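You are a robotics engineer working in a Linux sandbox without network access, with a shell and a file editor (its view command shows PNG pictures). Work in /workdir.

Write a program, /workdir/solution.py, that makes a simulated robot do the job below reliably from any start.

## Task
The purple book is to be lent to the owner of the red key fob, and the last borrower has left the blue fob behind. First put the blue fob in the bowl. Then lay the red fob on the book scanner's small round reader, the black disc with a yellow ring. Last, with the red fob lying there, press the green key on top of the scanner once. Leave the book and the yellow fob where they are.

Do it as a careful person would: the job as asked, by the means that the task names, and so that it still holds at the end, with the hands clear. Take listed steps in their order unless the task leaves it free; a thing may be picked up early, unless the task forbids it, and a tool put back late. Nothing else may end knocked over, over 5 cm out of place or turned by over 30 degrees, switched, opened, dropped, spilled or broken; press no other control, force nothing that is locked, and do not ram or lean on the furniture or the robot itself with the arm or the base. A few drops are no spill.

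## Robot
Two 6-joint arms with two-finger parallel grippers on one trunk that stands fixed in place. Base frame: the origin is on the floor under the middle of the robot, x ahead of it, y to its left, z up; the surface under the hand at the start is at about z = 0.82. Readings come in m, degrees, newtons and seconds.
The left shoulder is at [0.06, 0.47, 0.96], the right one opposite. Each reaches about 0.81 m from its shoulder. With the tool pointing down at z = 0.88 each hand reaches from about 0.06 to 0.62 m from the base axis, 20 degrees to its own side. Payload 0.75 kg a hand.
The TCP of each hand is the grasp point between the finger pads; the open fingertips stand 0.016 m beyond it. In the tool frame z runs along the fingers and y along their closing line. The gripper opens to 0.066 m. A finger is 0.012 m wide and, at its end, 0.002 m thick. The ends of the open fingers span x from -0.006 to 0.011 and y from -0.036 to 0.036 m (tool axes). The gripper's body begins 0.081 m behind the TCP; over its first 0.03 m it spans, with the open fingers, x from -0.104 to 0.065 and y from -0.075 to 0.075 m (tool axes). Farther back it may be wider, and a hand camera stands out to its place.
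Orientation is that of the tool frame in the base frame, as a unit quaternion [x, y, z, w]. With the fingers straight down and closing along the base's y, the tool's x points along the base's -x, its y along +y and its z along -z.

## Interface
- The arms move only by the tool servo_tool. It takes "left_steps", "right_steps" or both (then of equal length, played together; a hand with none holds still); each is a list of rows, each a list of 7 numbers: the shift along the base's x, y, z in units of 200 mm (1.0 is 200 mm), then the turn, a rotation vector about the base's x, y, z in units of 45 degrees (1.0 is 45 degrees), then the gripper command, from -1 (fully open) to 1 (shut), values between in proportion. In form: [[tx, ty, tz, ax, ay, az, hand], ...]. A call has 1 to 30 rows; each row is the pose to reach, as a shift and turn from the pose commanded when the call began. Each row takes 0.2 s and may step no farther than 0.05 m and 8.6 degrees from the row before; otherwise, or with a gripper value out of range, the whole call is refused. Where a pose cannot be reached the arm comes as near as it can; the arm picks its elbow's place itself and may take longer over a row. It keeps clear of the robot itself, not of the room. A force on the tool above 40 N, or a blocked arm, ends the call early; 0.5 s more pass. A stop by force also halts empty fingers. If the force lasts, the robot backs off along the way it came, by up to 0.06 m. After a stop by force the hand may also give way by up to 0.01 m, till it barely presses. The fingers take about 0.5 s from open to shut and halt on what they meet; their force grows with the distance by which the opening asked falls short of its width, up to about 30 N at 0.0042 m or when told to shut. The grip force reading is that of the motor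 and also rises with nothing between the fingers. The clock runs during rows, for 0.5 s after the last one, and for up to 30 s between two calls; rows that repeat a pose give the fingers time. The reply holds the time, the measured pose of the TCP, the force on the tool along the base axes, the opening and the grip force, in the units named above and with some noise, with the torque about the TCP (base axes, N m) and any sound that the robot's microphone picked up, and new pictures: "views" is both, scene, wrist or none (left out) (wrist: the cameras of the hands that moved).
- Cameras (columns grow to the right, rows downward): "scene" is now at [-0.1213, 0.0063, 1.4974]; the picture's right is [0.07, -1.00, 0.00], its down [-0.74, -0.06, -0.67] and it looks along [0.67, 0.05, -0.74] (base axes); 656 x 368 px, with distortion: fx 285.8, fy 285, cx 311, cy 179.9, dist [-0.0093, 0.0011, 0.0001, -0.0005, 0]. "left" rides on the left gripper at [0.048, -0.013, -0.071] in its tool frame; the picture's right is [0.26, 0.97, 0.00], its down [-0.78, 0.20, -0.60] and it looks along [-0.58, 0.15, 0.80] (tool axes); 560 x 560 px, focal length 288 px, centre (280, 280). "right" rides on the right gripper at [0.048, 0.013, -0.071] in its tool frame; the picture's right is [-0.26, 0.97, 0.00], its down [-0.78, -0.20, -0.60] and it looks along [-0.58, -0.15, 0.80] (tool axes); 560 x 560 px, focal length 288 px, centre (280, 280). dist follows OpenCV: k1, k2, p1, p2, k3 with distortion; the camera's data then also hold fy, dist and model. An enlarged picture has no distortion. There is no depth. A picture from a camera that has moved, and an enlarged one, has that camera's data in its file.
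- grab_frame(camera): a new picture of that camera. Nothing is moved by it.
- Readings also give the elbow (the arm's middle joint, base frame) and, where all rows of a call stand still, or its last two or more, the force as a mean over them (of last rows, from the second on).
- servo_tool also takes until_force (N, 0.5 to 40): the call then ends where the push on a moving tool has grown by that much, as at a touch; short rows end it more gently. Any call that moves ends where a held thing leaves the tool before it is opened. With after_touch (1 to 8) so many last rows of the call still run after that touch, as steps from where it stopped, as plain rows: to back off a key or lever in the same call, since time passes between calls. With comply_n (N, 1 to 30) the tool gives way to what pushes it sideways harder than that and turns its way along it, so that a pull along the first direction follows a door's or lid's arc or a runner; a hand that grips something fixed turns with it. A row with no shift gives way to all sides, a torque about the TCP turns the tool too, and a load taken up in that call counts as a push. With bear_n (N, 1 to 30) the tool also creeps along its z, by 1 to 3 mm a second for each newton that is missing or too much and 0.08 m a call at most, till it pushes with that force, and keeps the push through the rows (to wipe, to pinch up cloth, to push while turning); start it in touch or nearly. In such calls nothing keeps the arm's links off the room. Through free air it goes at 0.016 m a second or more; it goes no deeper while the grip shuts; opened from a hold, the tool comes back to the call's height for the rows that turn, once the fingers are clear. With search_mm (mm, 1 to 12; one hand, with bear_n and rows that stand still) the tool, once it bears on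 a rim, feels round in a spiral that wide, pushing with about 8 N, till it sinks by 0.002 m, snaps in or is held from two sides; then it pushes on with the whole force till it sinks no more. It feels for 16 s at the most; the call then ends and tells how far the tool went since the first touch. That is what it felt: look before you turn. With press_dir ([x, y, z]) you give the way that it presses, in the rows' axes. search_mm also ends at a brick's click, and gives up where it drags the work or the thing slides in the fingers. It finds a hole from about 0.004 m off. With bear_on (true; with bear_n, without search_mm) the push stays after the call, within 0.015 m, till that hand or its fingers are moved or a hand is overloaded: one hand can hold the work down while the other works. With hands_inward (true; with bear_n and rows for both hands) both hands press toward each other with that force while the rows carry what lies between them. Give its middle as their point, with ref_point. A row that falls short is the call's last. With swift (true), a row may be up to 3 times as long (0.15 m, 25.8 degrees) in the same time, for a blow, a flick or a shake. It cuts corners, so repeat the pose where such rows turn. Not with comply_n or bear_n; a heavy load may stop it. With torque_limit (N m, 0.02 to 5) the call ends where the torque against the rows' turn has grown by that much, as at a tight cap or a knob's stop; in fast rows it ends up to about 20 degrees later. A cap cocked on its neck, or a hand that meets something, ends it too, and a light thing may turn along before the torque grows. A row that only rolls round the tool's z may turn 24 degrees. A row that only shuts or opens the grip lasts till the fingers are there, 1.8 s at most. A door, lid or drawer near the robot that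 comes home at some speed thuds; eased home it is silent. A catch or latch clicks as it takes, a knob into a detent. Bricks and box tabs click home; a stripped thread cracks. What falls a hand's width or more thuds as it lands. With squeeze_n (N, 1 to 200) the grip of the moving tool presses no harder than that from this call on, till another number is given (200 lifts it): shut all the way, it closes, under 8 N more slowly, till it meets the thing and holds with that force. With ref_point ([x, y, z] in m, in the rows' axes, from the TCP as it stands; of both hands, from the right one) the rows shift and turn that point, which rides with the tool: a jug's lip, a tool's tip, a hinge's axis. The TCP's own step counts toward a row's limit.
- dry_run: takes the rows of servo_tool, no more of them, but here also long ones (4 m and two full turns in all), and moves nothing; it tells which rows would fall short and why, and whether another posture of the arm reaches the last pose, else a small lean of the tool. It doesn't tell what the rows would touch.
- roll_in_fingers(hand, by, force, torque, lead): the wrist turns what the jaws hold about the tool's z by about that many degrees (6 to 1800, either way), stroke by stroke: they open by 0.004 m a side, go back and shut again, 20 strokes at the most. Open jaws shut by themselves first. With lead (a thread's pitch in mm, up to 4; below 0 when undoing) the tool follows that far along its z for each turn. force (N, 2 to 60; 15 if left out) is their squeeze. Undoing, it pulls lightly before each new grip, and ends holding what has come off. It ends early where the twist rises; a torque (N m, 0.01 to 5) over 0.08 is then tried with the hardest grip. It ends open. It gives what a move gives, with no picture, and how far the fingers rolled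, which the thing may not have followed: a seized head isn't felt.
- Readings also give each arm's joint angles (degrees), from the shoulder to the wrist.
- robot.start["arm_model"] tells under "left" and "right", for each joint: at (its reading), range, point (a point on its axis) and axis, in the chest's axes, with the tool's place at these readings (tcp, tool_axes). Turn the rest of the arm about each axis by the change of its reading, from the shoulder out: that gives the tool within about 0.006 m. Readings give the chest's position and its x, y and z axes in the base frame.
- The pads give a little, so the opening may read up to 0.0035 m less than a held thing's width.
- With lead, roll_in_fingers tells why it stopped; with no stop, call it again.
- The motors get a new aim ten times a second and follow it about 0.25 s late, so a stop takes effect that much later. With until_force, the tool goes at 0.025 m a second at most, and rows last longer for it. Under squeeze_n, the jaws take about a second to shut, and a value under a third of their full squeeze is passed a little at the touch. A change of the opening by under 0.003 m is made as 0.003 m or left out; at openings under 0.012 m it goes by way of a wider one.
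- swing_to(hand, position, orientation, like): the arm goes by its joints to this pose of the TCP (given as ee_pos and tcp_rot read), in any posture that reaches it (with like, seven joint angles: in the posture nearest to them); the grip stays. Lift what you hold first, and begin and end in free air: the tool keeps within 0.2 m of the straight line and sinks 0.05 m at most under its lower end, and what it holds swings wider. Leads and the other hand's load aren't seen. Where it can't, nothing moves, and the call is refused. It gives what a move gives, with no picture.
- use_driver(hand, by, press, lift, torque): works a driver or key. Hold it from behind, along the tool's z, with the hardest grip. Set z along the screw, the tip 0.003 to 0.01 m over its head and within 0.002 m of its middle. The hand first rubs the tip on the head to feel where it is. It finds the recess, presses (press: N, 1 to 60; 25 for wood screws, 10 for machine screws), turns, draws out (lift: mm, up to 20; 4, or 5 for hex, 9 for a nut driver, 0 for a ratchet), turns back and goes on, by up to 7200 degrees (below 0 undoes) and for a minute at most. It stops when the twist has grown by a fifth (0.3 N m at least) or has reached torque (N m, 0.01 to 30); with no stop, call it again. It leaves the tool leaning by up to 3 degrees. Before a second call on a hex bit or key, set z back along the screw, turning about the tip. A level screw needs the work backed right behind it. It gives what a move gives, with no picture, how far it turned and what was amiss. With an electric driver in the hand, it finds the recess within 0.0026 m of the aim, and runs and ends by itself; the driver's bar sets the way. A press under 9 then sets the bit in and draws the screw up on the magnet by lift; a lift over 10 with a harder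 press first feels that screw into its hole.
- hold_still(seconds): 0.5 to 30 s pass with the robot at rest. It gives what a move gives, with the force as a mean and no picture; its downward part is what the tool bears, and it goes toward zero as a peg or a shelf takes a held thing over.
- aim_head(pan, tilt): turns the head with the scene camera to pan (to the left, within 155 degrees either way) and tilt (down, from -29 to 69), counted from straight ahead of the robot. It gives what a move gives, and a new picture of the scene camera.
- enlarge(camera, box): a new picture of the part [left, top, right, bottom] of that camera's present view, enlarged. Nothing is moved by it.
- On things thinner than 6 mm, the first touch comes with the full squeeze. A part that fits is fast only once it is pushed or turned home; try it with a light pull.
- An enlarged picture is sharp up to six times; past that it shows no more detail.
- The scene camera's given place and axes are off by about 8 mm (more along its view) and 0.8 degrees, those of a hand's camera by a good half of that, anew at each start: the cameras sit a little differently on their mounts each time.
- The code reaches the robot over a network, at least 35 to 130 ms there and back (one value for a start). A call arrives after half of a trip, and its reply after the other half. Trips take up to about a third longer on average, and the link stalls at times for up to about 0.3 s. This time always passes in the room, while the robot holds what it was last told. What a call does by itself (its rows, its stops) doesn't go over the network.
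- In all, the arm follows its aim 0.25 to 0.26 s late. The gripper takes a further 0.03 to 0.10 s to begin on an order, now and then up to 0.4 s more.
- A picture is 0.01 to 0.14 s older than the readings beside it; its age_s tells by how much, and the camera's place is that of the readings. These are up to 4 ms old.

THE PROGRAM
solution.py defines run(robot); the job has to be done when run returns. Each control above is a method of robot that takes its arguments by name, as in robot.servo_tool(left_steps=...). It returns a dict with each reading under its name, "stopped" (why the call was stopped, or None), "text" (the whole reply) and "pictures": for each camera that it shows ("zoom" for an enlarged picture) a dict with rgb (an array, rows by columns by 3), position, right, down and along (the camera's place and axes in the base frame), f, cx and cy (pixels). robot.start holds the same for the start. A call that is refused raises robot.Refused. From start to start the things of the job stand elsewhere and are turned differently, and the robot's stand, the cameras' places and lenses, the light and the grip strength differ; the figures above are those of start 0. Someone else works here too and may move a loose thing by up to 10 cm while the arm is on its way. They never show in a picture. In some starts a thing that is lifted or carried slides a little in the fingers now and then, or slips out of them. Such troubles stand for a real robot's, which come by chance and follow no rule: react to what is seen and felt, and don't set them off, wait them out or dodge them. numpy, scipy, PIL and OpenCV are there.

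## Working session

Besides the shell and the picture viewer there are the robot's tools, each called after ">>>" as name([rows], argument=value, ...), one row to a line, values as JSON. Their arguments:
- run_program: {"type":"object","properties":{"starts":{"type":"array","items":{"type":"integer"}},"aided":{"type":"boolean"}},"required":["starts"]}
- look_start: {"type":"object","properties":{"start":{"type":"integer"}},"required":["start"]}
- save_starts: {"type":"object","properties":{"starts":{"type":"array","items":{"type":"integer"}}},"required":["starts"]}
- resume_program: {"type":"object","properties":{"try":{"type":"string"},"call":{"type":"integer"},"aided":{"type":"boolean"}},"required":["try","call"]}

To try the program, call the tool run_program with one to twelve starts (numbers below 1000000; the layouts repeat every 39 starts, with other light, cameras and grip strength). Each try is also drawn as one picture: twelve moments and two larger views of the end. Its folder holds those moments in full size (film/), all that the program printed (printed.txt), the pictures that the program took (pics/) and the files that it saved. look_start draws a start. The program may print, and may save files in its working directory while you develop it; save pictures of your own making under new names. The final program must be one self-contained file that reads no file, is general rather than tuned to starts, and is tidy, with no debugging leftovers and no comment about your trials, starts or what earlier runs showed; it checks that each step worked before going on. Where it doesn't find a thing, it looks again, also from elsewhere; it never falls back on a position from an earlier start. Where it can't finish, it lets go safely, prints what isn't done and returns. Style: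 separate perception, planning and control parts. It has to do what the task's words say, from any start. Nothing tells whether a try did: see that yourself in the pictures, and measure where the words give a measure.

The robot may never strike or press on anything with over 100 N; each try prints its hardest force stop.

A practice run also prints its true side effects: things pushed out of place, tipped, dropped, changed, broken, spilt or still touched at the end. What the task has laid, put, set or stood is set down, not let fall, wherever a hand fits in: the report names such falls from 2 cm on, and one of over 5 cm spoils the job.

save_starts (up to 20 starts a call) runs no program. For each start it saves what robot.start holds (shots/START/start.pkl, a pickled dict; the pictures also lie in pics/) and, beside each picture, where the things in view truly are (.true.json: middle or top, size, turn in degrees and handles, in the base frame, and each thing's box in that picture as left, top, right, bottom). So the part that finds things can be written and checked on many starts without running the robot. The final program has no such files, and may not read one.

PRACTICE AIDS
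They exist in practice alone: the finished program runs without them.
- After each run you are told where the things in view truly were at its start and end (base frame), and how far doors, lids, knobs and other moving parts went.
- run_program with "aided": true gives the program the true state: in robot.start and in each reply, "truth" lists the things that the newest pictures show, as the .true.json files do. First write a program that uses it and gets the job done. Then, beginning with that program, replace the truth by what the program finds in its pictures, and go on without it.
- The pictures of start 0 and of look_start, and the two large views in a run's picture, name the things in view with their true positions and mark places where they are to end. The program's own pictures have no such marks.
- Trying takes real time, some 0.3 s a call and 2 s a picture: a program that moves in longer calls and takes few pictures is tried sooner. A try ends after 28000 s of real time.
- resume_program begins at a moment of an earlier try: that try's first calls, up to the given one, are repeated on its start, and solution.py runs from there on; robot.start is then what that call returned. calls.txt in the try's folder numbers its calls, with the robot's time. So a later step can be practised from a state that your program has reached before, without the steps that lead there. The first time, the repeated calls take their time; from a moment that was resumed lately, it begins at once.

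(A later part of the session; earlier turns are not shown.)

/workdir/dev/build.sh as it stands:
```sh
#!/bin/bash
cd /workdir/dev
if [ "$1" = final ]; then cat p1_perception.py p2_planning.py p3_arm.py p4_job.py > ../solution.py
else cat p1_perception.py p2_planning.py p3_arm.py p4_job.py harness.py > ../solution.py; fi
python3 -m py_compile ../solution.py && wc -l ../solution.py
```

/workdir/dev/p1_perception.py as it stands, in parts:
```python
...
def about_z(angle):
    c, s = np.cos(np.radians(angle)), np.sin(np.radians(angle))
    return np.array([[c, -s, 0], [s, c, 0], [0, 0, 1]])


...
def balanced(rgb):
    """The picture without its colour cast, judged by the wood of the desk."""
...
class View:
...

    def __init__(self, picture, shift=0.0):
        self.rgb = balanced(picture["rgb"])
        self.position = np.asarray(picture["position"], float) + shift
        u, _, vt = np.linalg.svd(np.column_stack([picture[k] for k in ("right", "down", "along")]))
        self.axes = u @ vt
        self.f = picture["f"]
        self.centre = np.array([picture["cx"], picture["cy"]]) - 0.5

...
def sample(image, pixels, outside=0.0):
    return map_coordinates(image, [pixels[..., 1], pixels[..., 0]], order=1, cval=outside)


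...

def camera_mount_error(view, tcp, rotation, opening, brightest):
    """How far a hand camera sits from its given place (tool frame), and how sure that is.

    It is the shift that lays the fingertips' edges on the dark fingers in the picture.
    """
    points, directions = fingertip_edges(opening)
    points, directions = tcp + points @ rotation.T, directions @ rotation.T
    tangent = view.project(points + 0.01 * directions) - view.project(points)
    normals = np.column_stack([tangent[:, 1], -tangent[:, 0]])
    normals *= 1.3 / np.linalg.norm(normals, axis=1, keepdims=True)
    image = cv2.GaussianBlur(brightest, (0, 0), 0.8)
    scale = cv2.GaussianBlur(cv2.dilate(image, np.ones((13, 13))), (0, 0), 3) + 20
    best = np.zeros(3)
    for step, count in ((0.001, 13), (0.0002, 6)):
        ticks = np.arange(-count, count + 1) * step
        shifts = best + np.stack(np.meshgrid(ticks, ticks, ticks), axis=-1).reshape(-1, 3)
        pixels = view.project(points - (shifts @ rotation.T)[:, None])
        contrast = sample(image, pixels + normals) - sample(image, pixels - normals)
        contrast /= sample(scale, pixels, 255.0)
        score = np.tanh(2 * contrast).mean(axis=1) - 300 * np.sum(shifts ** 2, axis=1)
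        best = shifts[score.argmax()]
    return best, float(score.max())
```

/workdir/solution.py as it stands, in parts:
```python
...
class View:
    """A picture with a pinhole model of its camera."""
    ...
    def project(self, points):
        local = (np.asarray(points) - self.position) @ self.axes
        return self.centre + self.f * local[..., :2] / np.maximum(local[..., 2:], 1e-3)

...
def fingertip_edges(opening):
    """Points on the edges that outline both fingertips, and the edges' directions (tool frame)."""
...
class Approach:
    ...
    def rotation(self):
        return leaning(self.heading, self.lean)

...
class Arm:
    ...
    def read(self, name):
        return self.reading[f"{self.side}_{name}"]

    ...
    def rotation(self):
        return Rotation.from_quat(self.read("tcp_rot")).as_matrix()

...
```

View /tmp/m.png

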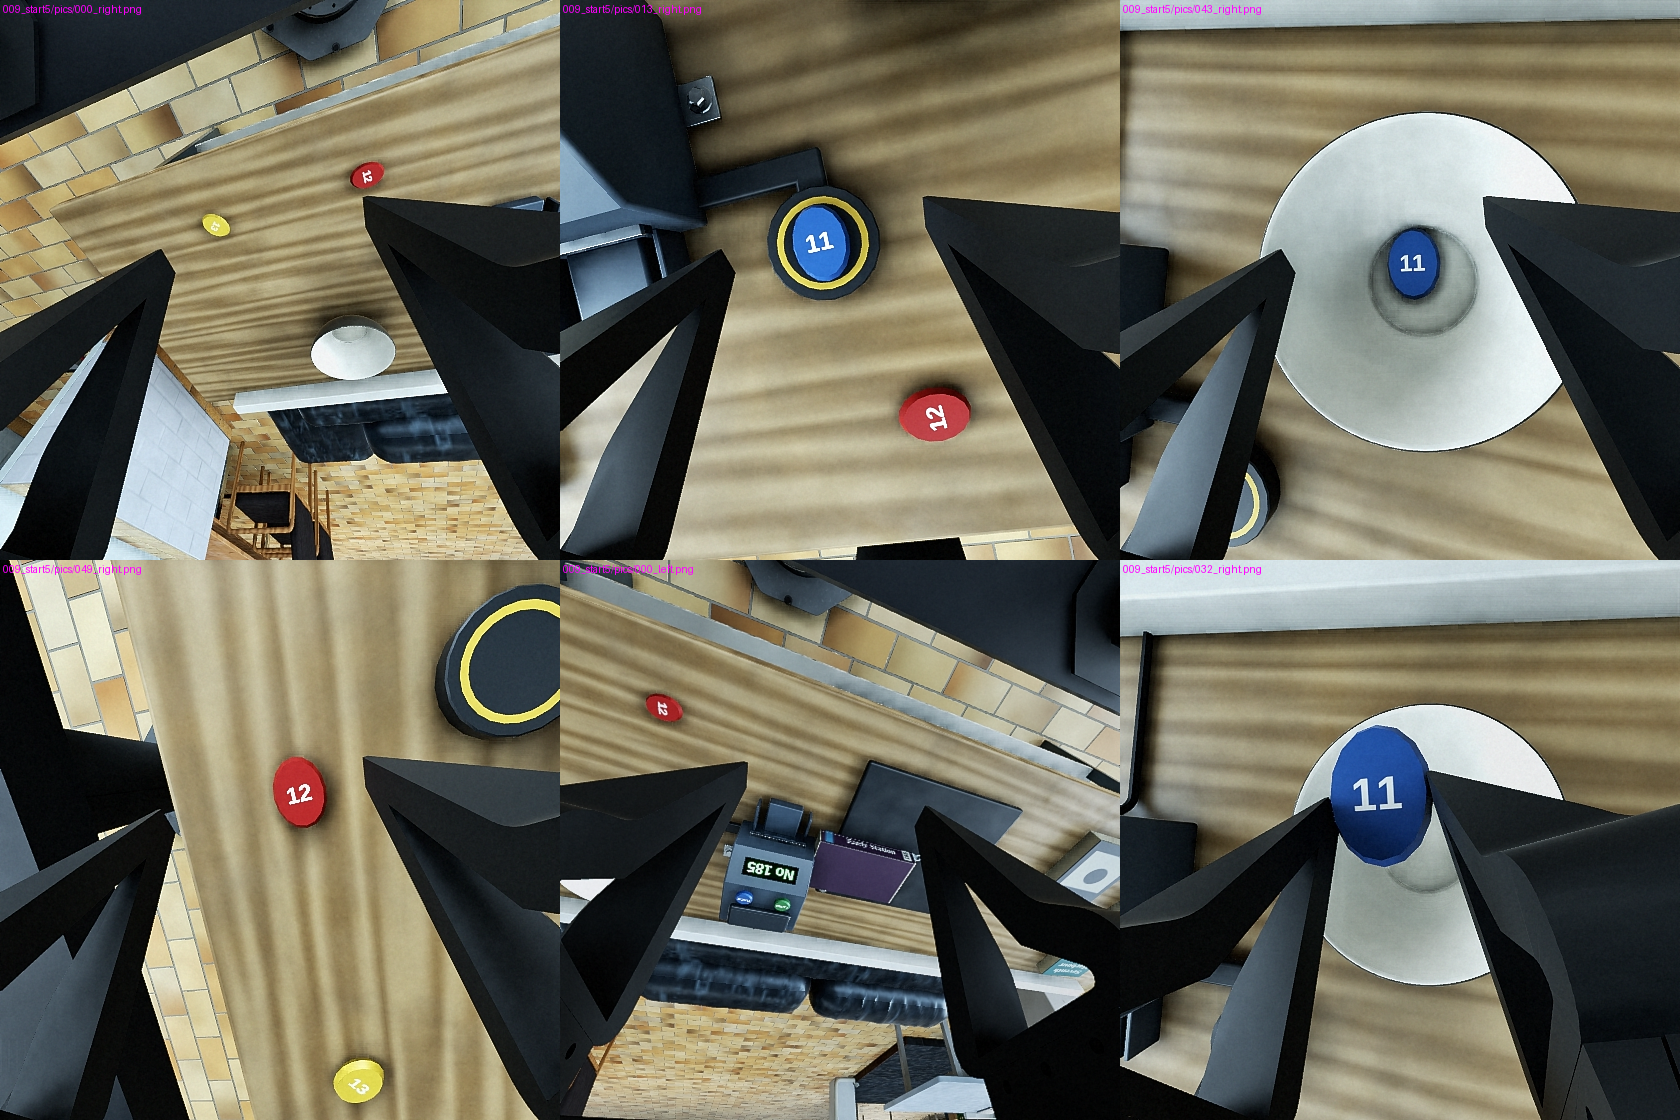

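```bash
cd /workdir; cat > /tmp/cal.py <<'E'
import pickle,sys,numpy as np,cv2,time
sys.path.insert(0,'/workdir')
import solution as S
from scipy.spatial.transform import Rotation
np.set_printoptions(precision=2,suppress=True)
L=pickle.load(open('runs/009_start5/log.pkl','rb'))
r=L[9];pic=r['pictures']['right'];v=S.View(pic)
tcp=np.array(r['right_ee_pos']);R=Rotation.from_quat(r['right_tcp_rot']).as_matrix()
ims=[]
for m in([0,0,0],[-6.4,1.6,9],[-3.8,4,1.4],[-3.6,4.2,3.6]):
    im=cv2.resize(np.clip(v.rgb,0,255).astype(np.uint8),None,fx=3,fy=3,interpolation=cv2.INTER_CUBIC)
    P,_=S.fingertip_edges(r['right_width'])
    px=v.project(tcp+(P-np.array(m)/1e3)@R.T)
    for p in px: cv2.circle(im,tuple(((p+.5)*3).astype(int)),2,(255,0,255),-1)
    ims.append(im[500:1150,200:1450])
o=np.vstack([np.hstack(ims[:2]),np.hstack(ims[2:])])
cv2.imwrite('/tmp/m.png',cv2.resize(o,None,fx=.75,fy=.75,interpolation=cv2.INTER_AREA)[...,::-1])
E
python3 /tmp/cal.py
```

```text
(no output)
```

View /tmp/m.png

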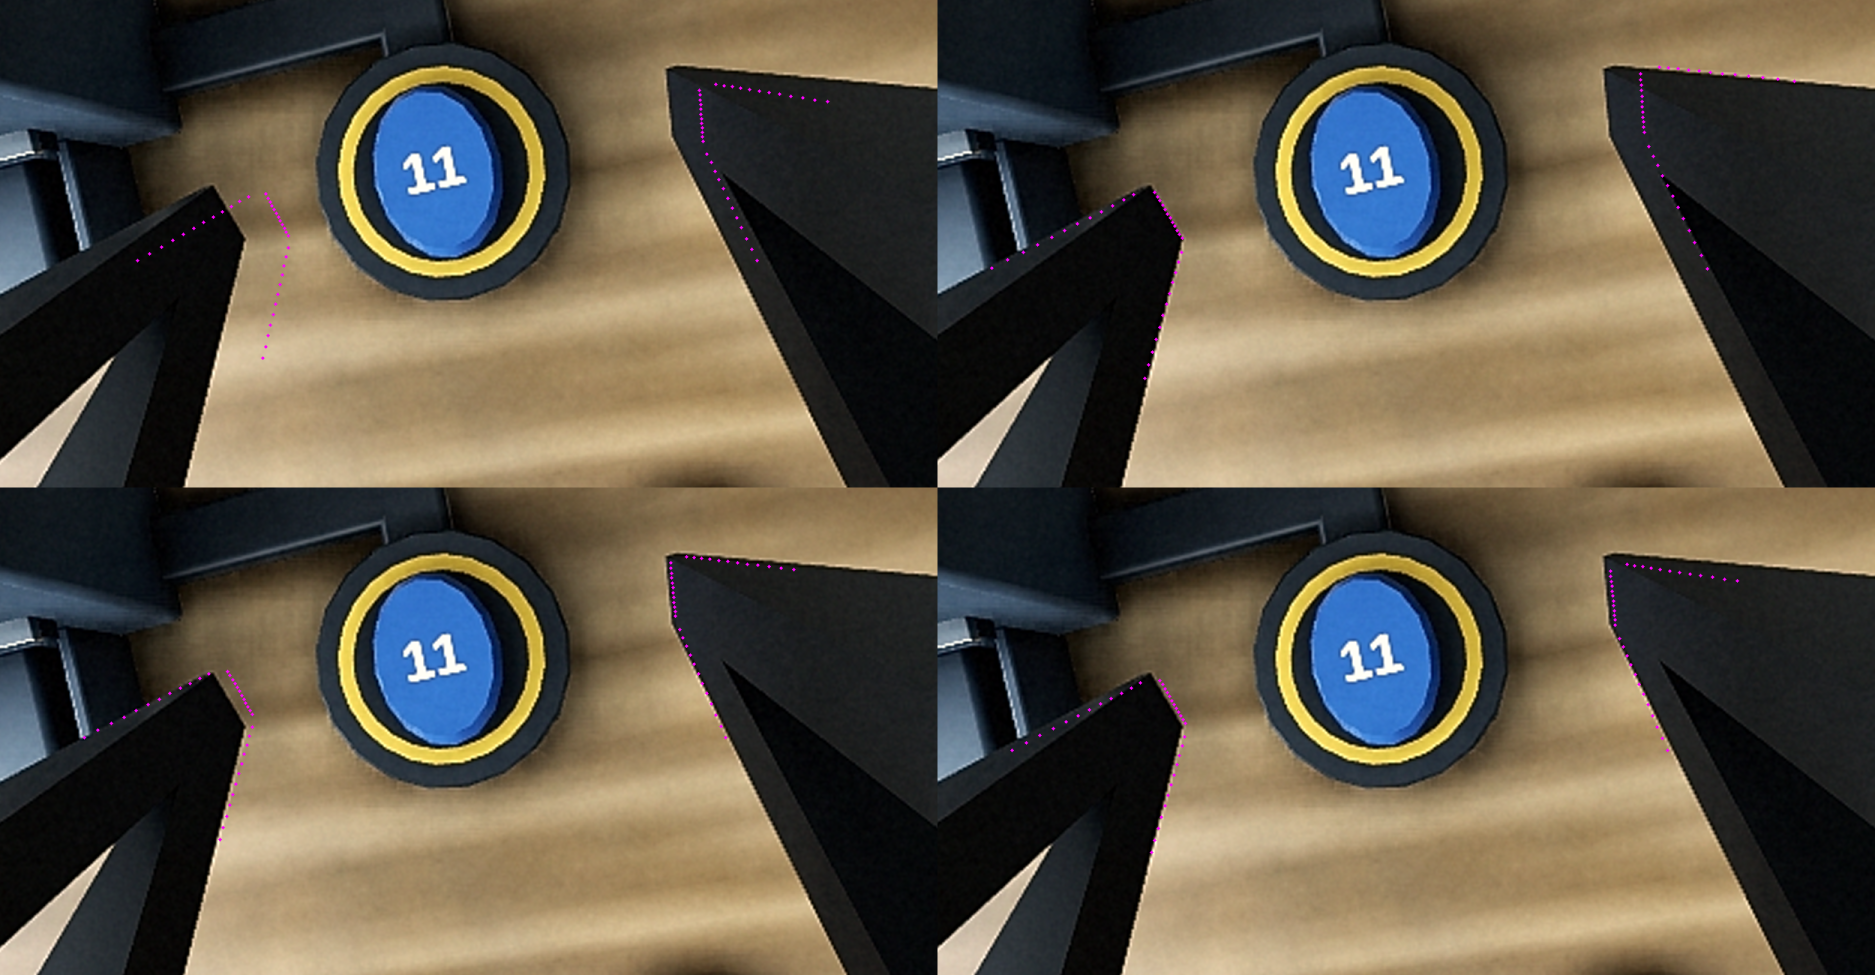

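```bash
cd /workdir/dev; python3 - <<'E'
s=open('p1_perception.py').read()
s=s.replace('''    def __init__(self, picture, shift=0.0):
        self.rgb = balanced(picture["rgb"])
        self.position = np.asarray(picture["position"], float) + shift
        u, _, vt = np.linalg.svd(np.column_stack([picture[k] for k in ("right", "down", "along")]))
        self.axes = u @ vt
''','''    def __init__(self, picture, shift=0.0, roll=0.0):
        self.rgb = balanced(picture["rgb"])
        self.position = np.asarray(picture["position"], float) + shift
        u, _, vt = np.linalg.svd(np.column_stack([picture[k] for k in ("right", "down", "along")]))
        self.axes = u @ vt @ about_z(roll)
''')
i=s.index('def camera_mount_error')
s=s[:i]+'''def camera_mount_error(view, tcp, rotation, opening, brightest):
    """How a hand camera sits off its given place: a shift (tool frame) and a roll about its axis.

    They are the ones that lay the fingertips' edges on the dark fingers in the picture.
    """
    points, directions = fingertip_edges(opening)
    points, directions = tcp + points @ rotation.T, directions @ rotation.T
    tangent = view.project(points + 0.01 * directions) - view.project(points)
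    normals = np.column_stack([tangent[:, 1], -tangent[:, 0]])
    normals /= np.linalg.norm(normals, axis=1, keepdims=True)
    image = cv2.GaussianBlur(brightest, (0, 0), 0.8)
    scale = cv2.GaussianBlur(cv2.dilate(image, np.ones((13, 13))), (0, 0), 3) + 20
    shift, roll = np.zeros(3), 0.0
    for step, count, roll_step, reach in ((0.0012, 11, 1.0, 2.5), (0.0004, 5, 0.4, 1.5), (0.0001, 4, 0.1, 1.3)):
        ticks = np.arange(-count, count + 1) * step
        shifts = shift + np.stack(np.meshgrid(ticks, ticks, ticks), axis=-1).reshape(-1, 3)
        unrolled = view.project(points - (shifts @ rotation.T)[:, None]) - view.centre
        rolls, scores = roll + np.arange(-2, 3) * roll_step, []
        for angle in rolls:
            pixels = view.centre + unrolled @ about_z(angle)[:2, :2]
            contrast = sample(image, pixels + reach * normals) - sample(image, pixels - reach * normals)
            contrast /= sample(scale, pixels, 255.0)
            scores.append(np.tanh(2 * contrast).mean(axis=1) - 300 * np.sum(shifts ** 2, axis=1))
        best_roll, best_shift = np.unravel_index(np.argmax(scores), np.shape(scores))
        shift, roll = shifts[best_shift], rolls[best_roll]
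    return shift, roll, np.max(scores)

'''
open('p1_perception.py','w').write(s)
E
./build.sh final; cd ..; cat > /tmp/cal2.py <<'E'
import pickle,sys,numpy as np,cv2,time,glob
sys.path.insert(0,'/workdir')
import solution as S
from scipy.spatial.transform import Rotation
from multiprocessing import Pool
np.set_printoptions(precision=1,suppress=True,floatmode='fixed')
def one(d):
    L=pickle.load(open(d+'/log.pkl','rb'));s=int(d.split('start')[1])
    st=pickle.load(open(f'shots/{s}/start.pkl','rb'));out=[]
    for side in('right','left'):
        br=S.balanced(st['pictures'][side]['rgb']).max(axis=2);o=f'{s} {side[0]} '
        n=0
        for r in L:
            if 'mount' in r and side in r['pictures'] and r[side+'_width']>0.064:
                v=S.View(r['pictures'][side]);br=np.maximum(br,v.rgb.max(axis=2))
                t=time.process_time()
                m,ro,sc=S.camera_mount_error(v,np.array(r[side+'_ee_pos']),Rotation.from_quat(r[side+'_tcp_rot']).as_matrix(),r[side+'_width'],br)
                o+=f'{m*1e3} {ro:+.1f} {sc:.2f} | ';n+=1
                if n==3: o+=f'old {r["mount"]*1e3} t {time.process_time()-t:.1f}';break
        out.append(o)
    return '\n'.join(out)
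with Pool(4) as p: print('\n'.join(p.map(one,sorted(glob.glob('runs/00[89]*')))))
E
nproc; python3 /tmp/cal2.py
```

```text
1065 ../solution.py
2
0 r [-3.5  1.4 -4.8] +0.2 0.71 | [-3.6  1.5 -4.5] +0.2 0.78 | [-4.1  0.8 -4.6] +0.1 0.78 | old [-4.0  0.8 -4.6] t 0.7
0 l [-6.2 -1.2 11.6] -0.5 0.56 | [-6.2 -1.3 11.7] -0.5 0.56 | [-6.1 -1.1 11.9] -0.5 0.60 | old [-6.2 -1.2 12.0] t 0.7
1 r [ 4.7  3.3 -5.3] +0.7 0.72 | [ 4.9  3.3 -5.3] +0.7 0.77 | [ 4.5  3.5 -5.2] +0.7 0.77 | old [ 4.4  3.4 -5.0] t 0.8
1 l [-3.4  3.1  7.5] +0.4 0.59 | [-3.5  3.2  7.4] +0.4 0.61 | [-3.4  3.1  7.5] +0.5 0.61 | old [-3.4  3.0  7.6] t 0.8
2 r [-1.9 -1.2 -2.2] +0.3 0.73 | [-1.8 -1.0 -2.0] +0.2 0.78 | [-2.2 -1.8 -2.1] +0.1 0.78 | old [-2.2 -1.8 -2.0] t 0.7
2 l [-5.0 -3.9 -6.0] +0.1 0.63 | [-5.1 -3.7 -6.1] +0.0 0.67 | [-5.0 -3.9 -6.1] +0.0 0.67 | old [-5.0 -3.8 -6.0] t 0.8
3 r [ 0.9 -1.1 -1.9] +0.6 0.77 | [ 1.3 -0.9 -2.1] +0.5 0.80 | [ 1.0 -1.5 -2.0] +0.5 0.80 | old [ 1.0 -1.4 -2.2] t 0.7
3 l [-1.1 -7.6 -1.9] -0.9 0.59 | [-1.1 -7.4 -2.0] -0.9 0.62 | [-1.1 -7.4 -1.8] -0.9 0.62 | old [-0.8 -7.6 -1.6] t 0.7
10 r [-5.6 -3.7 -1.8] -0.2 0.76 | [-5.6 -3.5 -1.7] -0.2 0.77 | [-5.5 -4.3 -1.3] -0.2 0.76 | old [-5.4 -4.4 -1.4] t 0.8
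10 l [ 0.3 -0.8  3.3] -0.7 0.63 | [ 0.3 -0.7  3.7] -0.6 0.61 | [ 0.4 -0.7  3.8] -0.6 0.62 | old [ 0.6 -0.6  3.2] t 0.7
11 r [ 2.0 -1.6 -0.8] +0.2 0.79 | [ 2.2 -1.5 -0.4] +0.1 0.79 | [ 2.2 -1.4 -0.3] +0.2 0.80 | old [ 2.2 -1.4 -0.4] t 0.8
11 l [-7.2  2.1  0.8] -0.6 0.65 | [-7.2  2.0  1.1] -0.5 0.69 | [-7.2  2.3  0.7] -0.6 0.69 | old [-7.2  2.2  0.8] t 0.7
12 r [ 1.8 -2.1  1.8] +0.4 0.72 | [ 2.0 -2.0  1.9] +0.4 0.73 | [ 1.5 -2.1  2.1] +0.3 0.73 | old [ 1.6 -2.0  1.8] t 0.7
12 l [ 2.6  0.4 -2.3] -0.7 0.61 | [ 2.9  0.5 -2.5] -0.8 0.61 | [ 3.1  0.2 -2.4] -0.7 0.63 | old [ 3.0  0.2 -2.4] t 0.8
13 r [ 0.3  1.4 -7.6] +0.1 0.75 | [ 0.2  1.5 -7.5] +0.0 0.74 | [ 0.2  1.7 -7.5] +0.0 0.78 | old [ 0.2  1.6 -7.4] t 0.8
13 l [ 2.1  1.8 -1.6] -0.6 0.61 | [ 2.1  1.9 -1.5] -0.7 0.65 | [ 2.0  1.9 -1.7] -0.7 0.66 | old [ 2.0  2.0 -2.0] t 0.8
14 r [0.5 0.9 4.2] +0.4 0.68 | [0.3 1.1 4.7] +0.2 0.78 | [1.1 1.7 5.1] +0.2 0.77 | old [1.2 1.6 5.0] t 0.7
14 l [ 7.0 -1.6 -5.5] -0.7 0.56 | [ 6.9 -1.6 -5.8] -0.8 0.57 | [ 7.3 -1.6 -5.5] -0.6 0.58 | old [ 7.2 -1.6 -5.2] t 0.7
15 r [ 1.5 -9.2  2.3] +0.0 0.74 | [ 1.5 -9.4  2.3] +0.0 0.75 | [ 0.9 -9.2  2.6] +0.0 0.75 | old [ 1.0 -9.2  2.4] t 0.8
15 l [-6.3  2.2  2.9] -0.4 0.65 | [-6.4  2.4  2.8] -0.4 0.67 | [-6.0  2.2  3.2] -0.4 0.68 | old [-6.0  2.2  3.2] t 0.8
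4 r [ 3.1 -1.2 -3.3] +0.6 0.80 | [ 3.2 -1.4 -3.4] +0.5 0.81 | [ 3.2 -1.1 -3.4] +0.6 0.81 | old [ 3.2 -1.2 -3.4] t 0.7
4 l [ 5.3  4.1 -1.5] -0.4 0.62 | [ 5.3  3.9 -1.4] -0.4 0.63 | [ 5.3  4.2 -1.6] -0.4 0.63 | old [ 5.2  4.2 -1.6] t 0.7
5 r [-4.7  4.5  3.1] +1.0 0.76 | [-4.3  4.1  3.1] +0.9 0.78 | [-4.2  3.9  3.4] +0.9 0.78 | old [-3.8  4.0  3.8] t 0.8
5 l [ 3.4  0.4 -8.6] -0.1 0.65 | [ 3.8  0.3 -8.6] -0.1 0.68 | [ 4.0  0.2 -8.5] -0.2 0.68 | old [ 4.0  0.2 -8.6] t 0.8
6 r [-6.1 -3.5  3.6] +0.2 0.74 | [-6.2 -3.1  3.8] +0.2 0.74 | [-6.3 -3.4  3.9] +0.2 0.80 | old [-6.4 -3.4  4.0] t 0.7
6 l [-4.9 -3.4  1.1] -0.4 0.56 | [-4.2 -3.4  1.2] -0.3 0.59 | [-4.6 -3.6  1.2] -0.4 0.62 | old [-4.6 -3.6  1.2] t 0.7
7 r [-5.9  0.7 -0.9] +0.5 0.76 | [-6.0  0.7 -0.6] +0.5 0.81 | [-6.6 -0.1 -1.0] +0.5 0.81 | old [-6.6  0.0 -1.0] t 0.7
7 l [-5.7  2.4  0.0] -0.8 0.65 | [-5.9  2.5 -0.1] -0.9 0.64 | [-5.6  2.2 -0.1] -1.0 0.66 | old [-5.2  2.2  0.4] t 0.7
8 r [-4.9 -2.1  5.1] +0.4 0.72 | 
8 l 
9 r [-0.5 -0.5  3.9] +0.2 0.78 | [-0.4 -0.5  3.9] +0.2 0.81 | [ 0.1 -0.8  4.2] +0.1 0.81 | old [ 0.0 -0.8  4.2] t 0.7
9 l [0.8 1.6 0.9] -0.6 0.60 | [0.8 1.4 0.7] -0.6 0.64 | [0.9 1.3 0.8] -0.7 0.66 | old [0.8 1.4 0.8] t 0.7
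```

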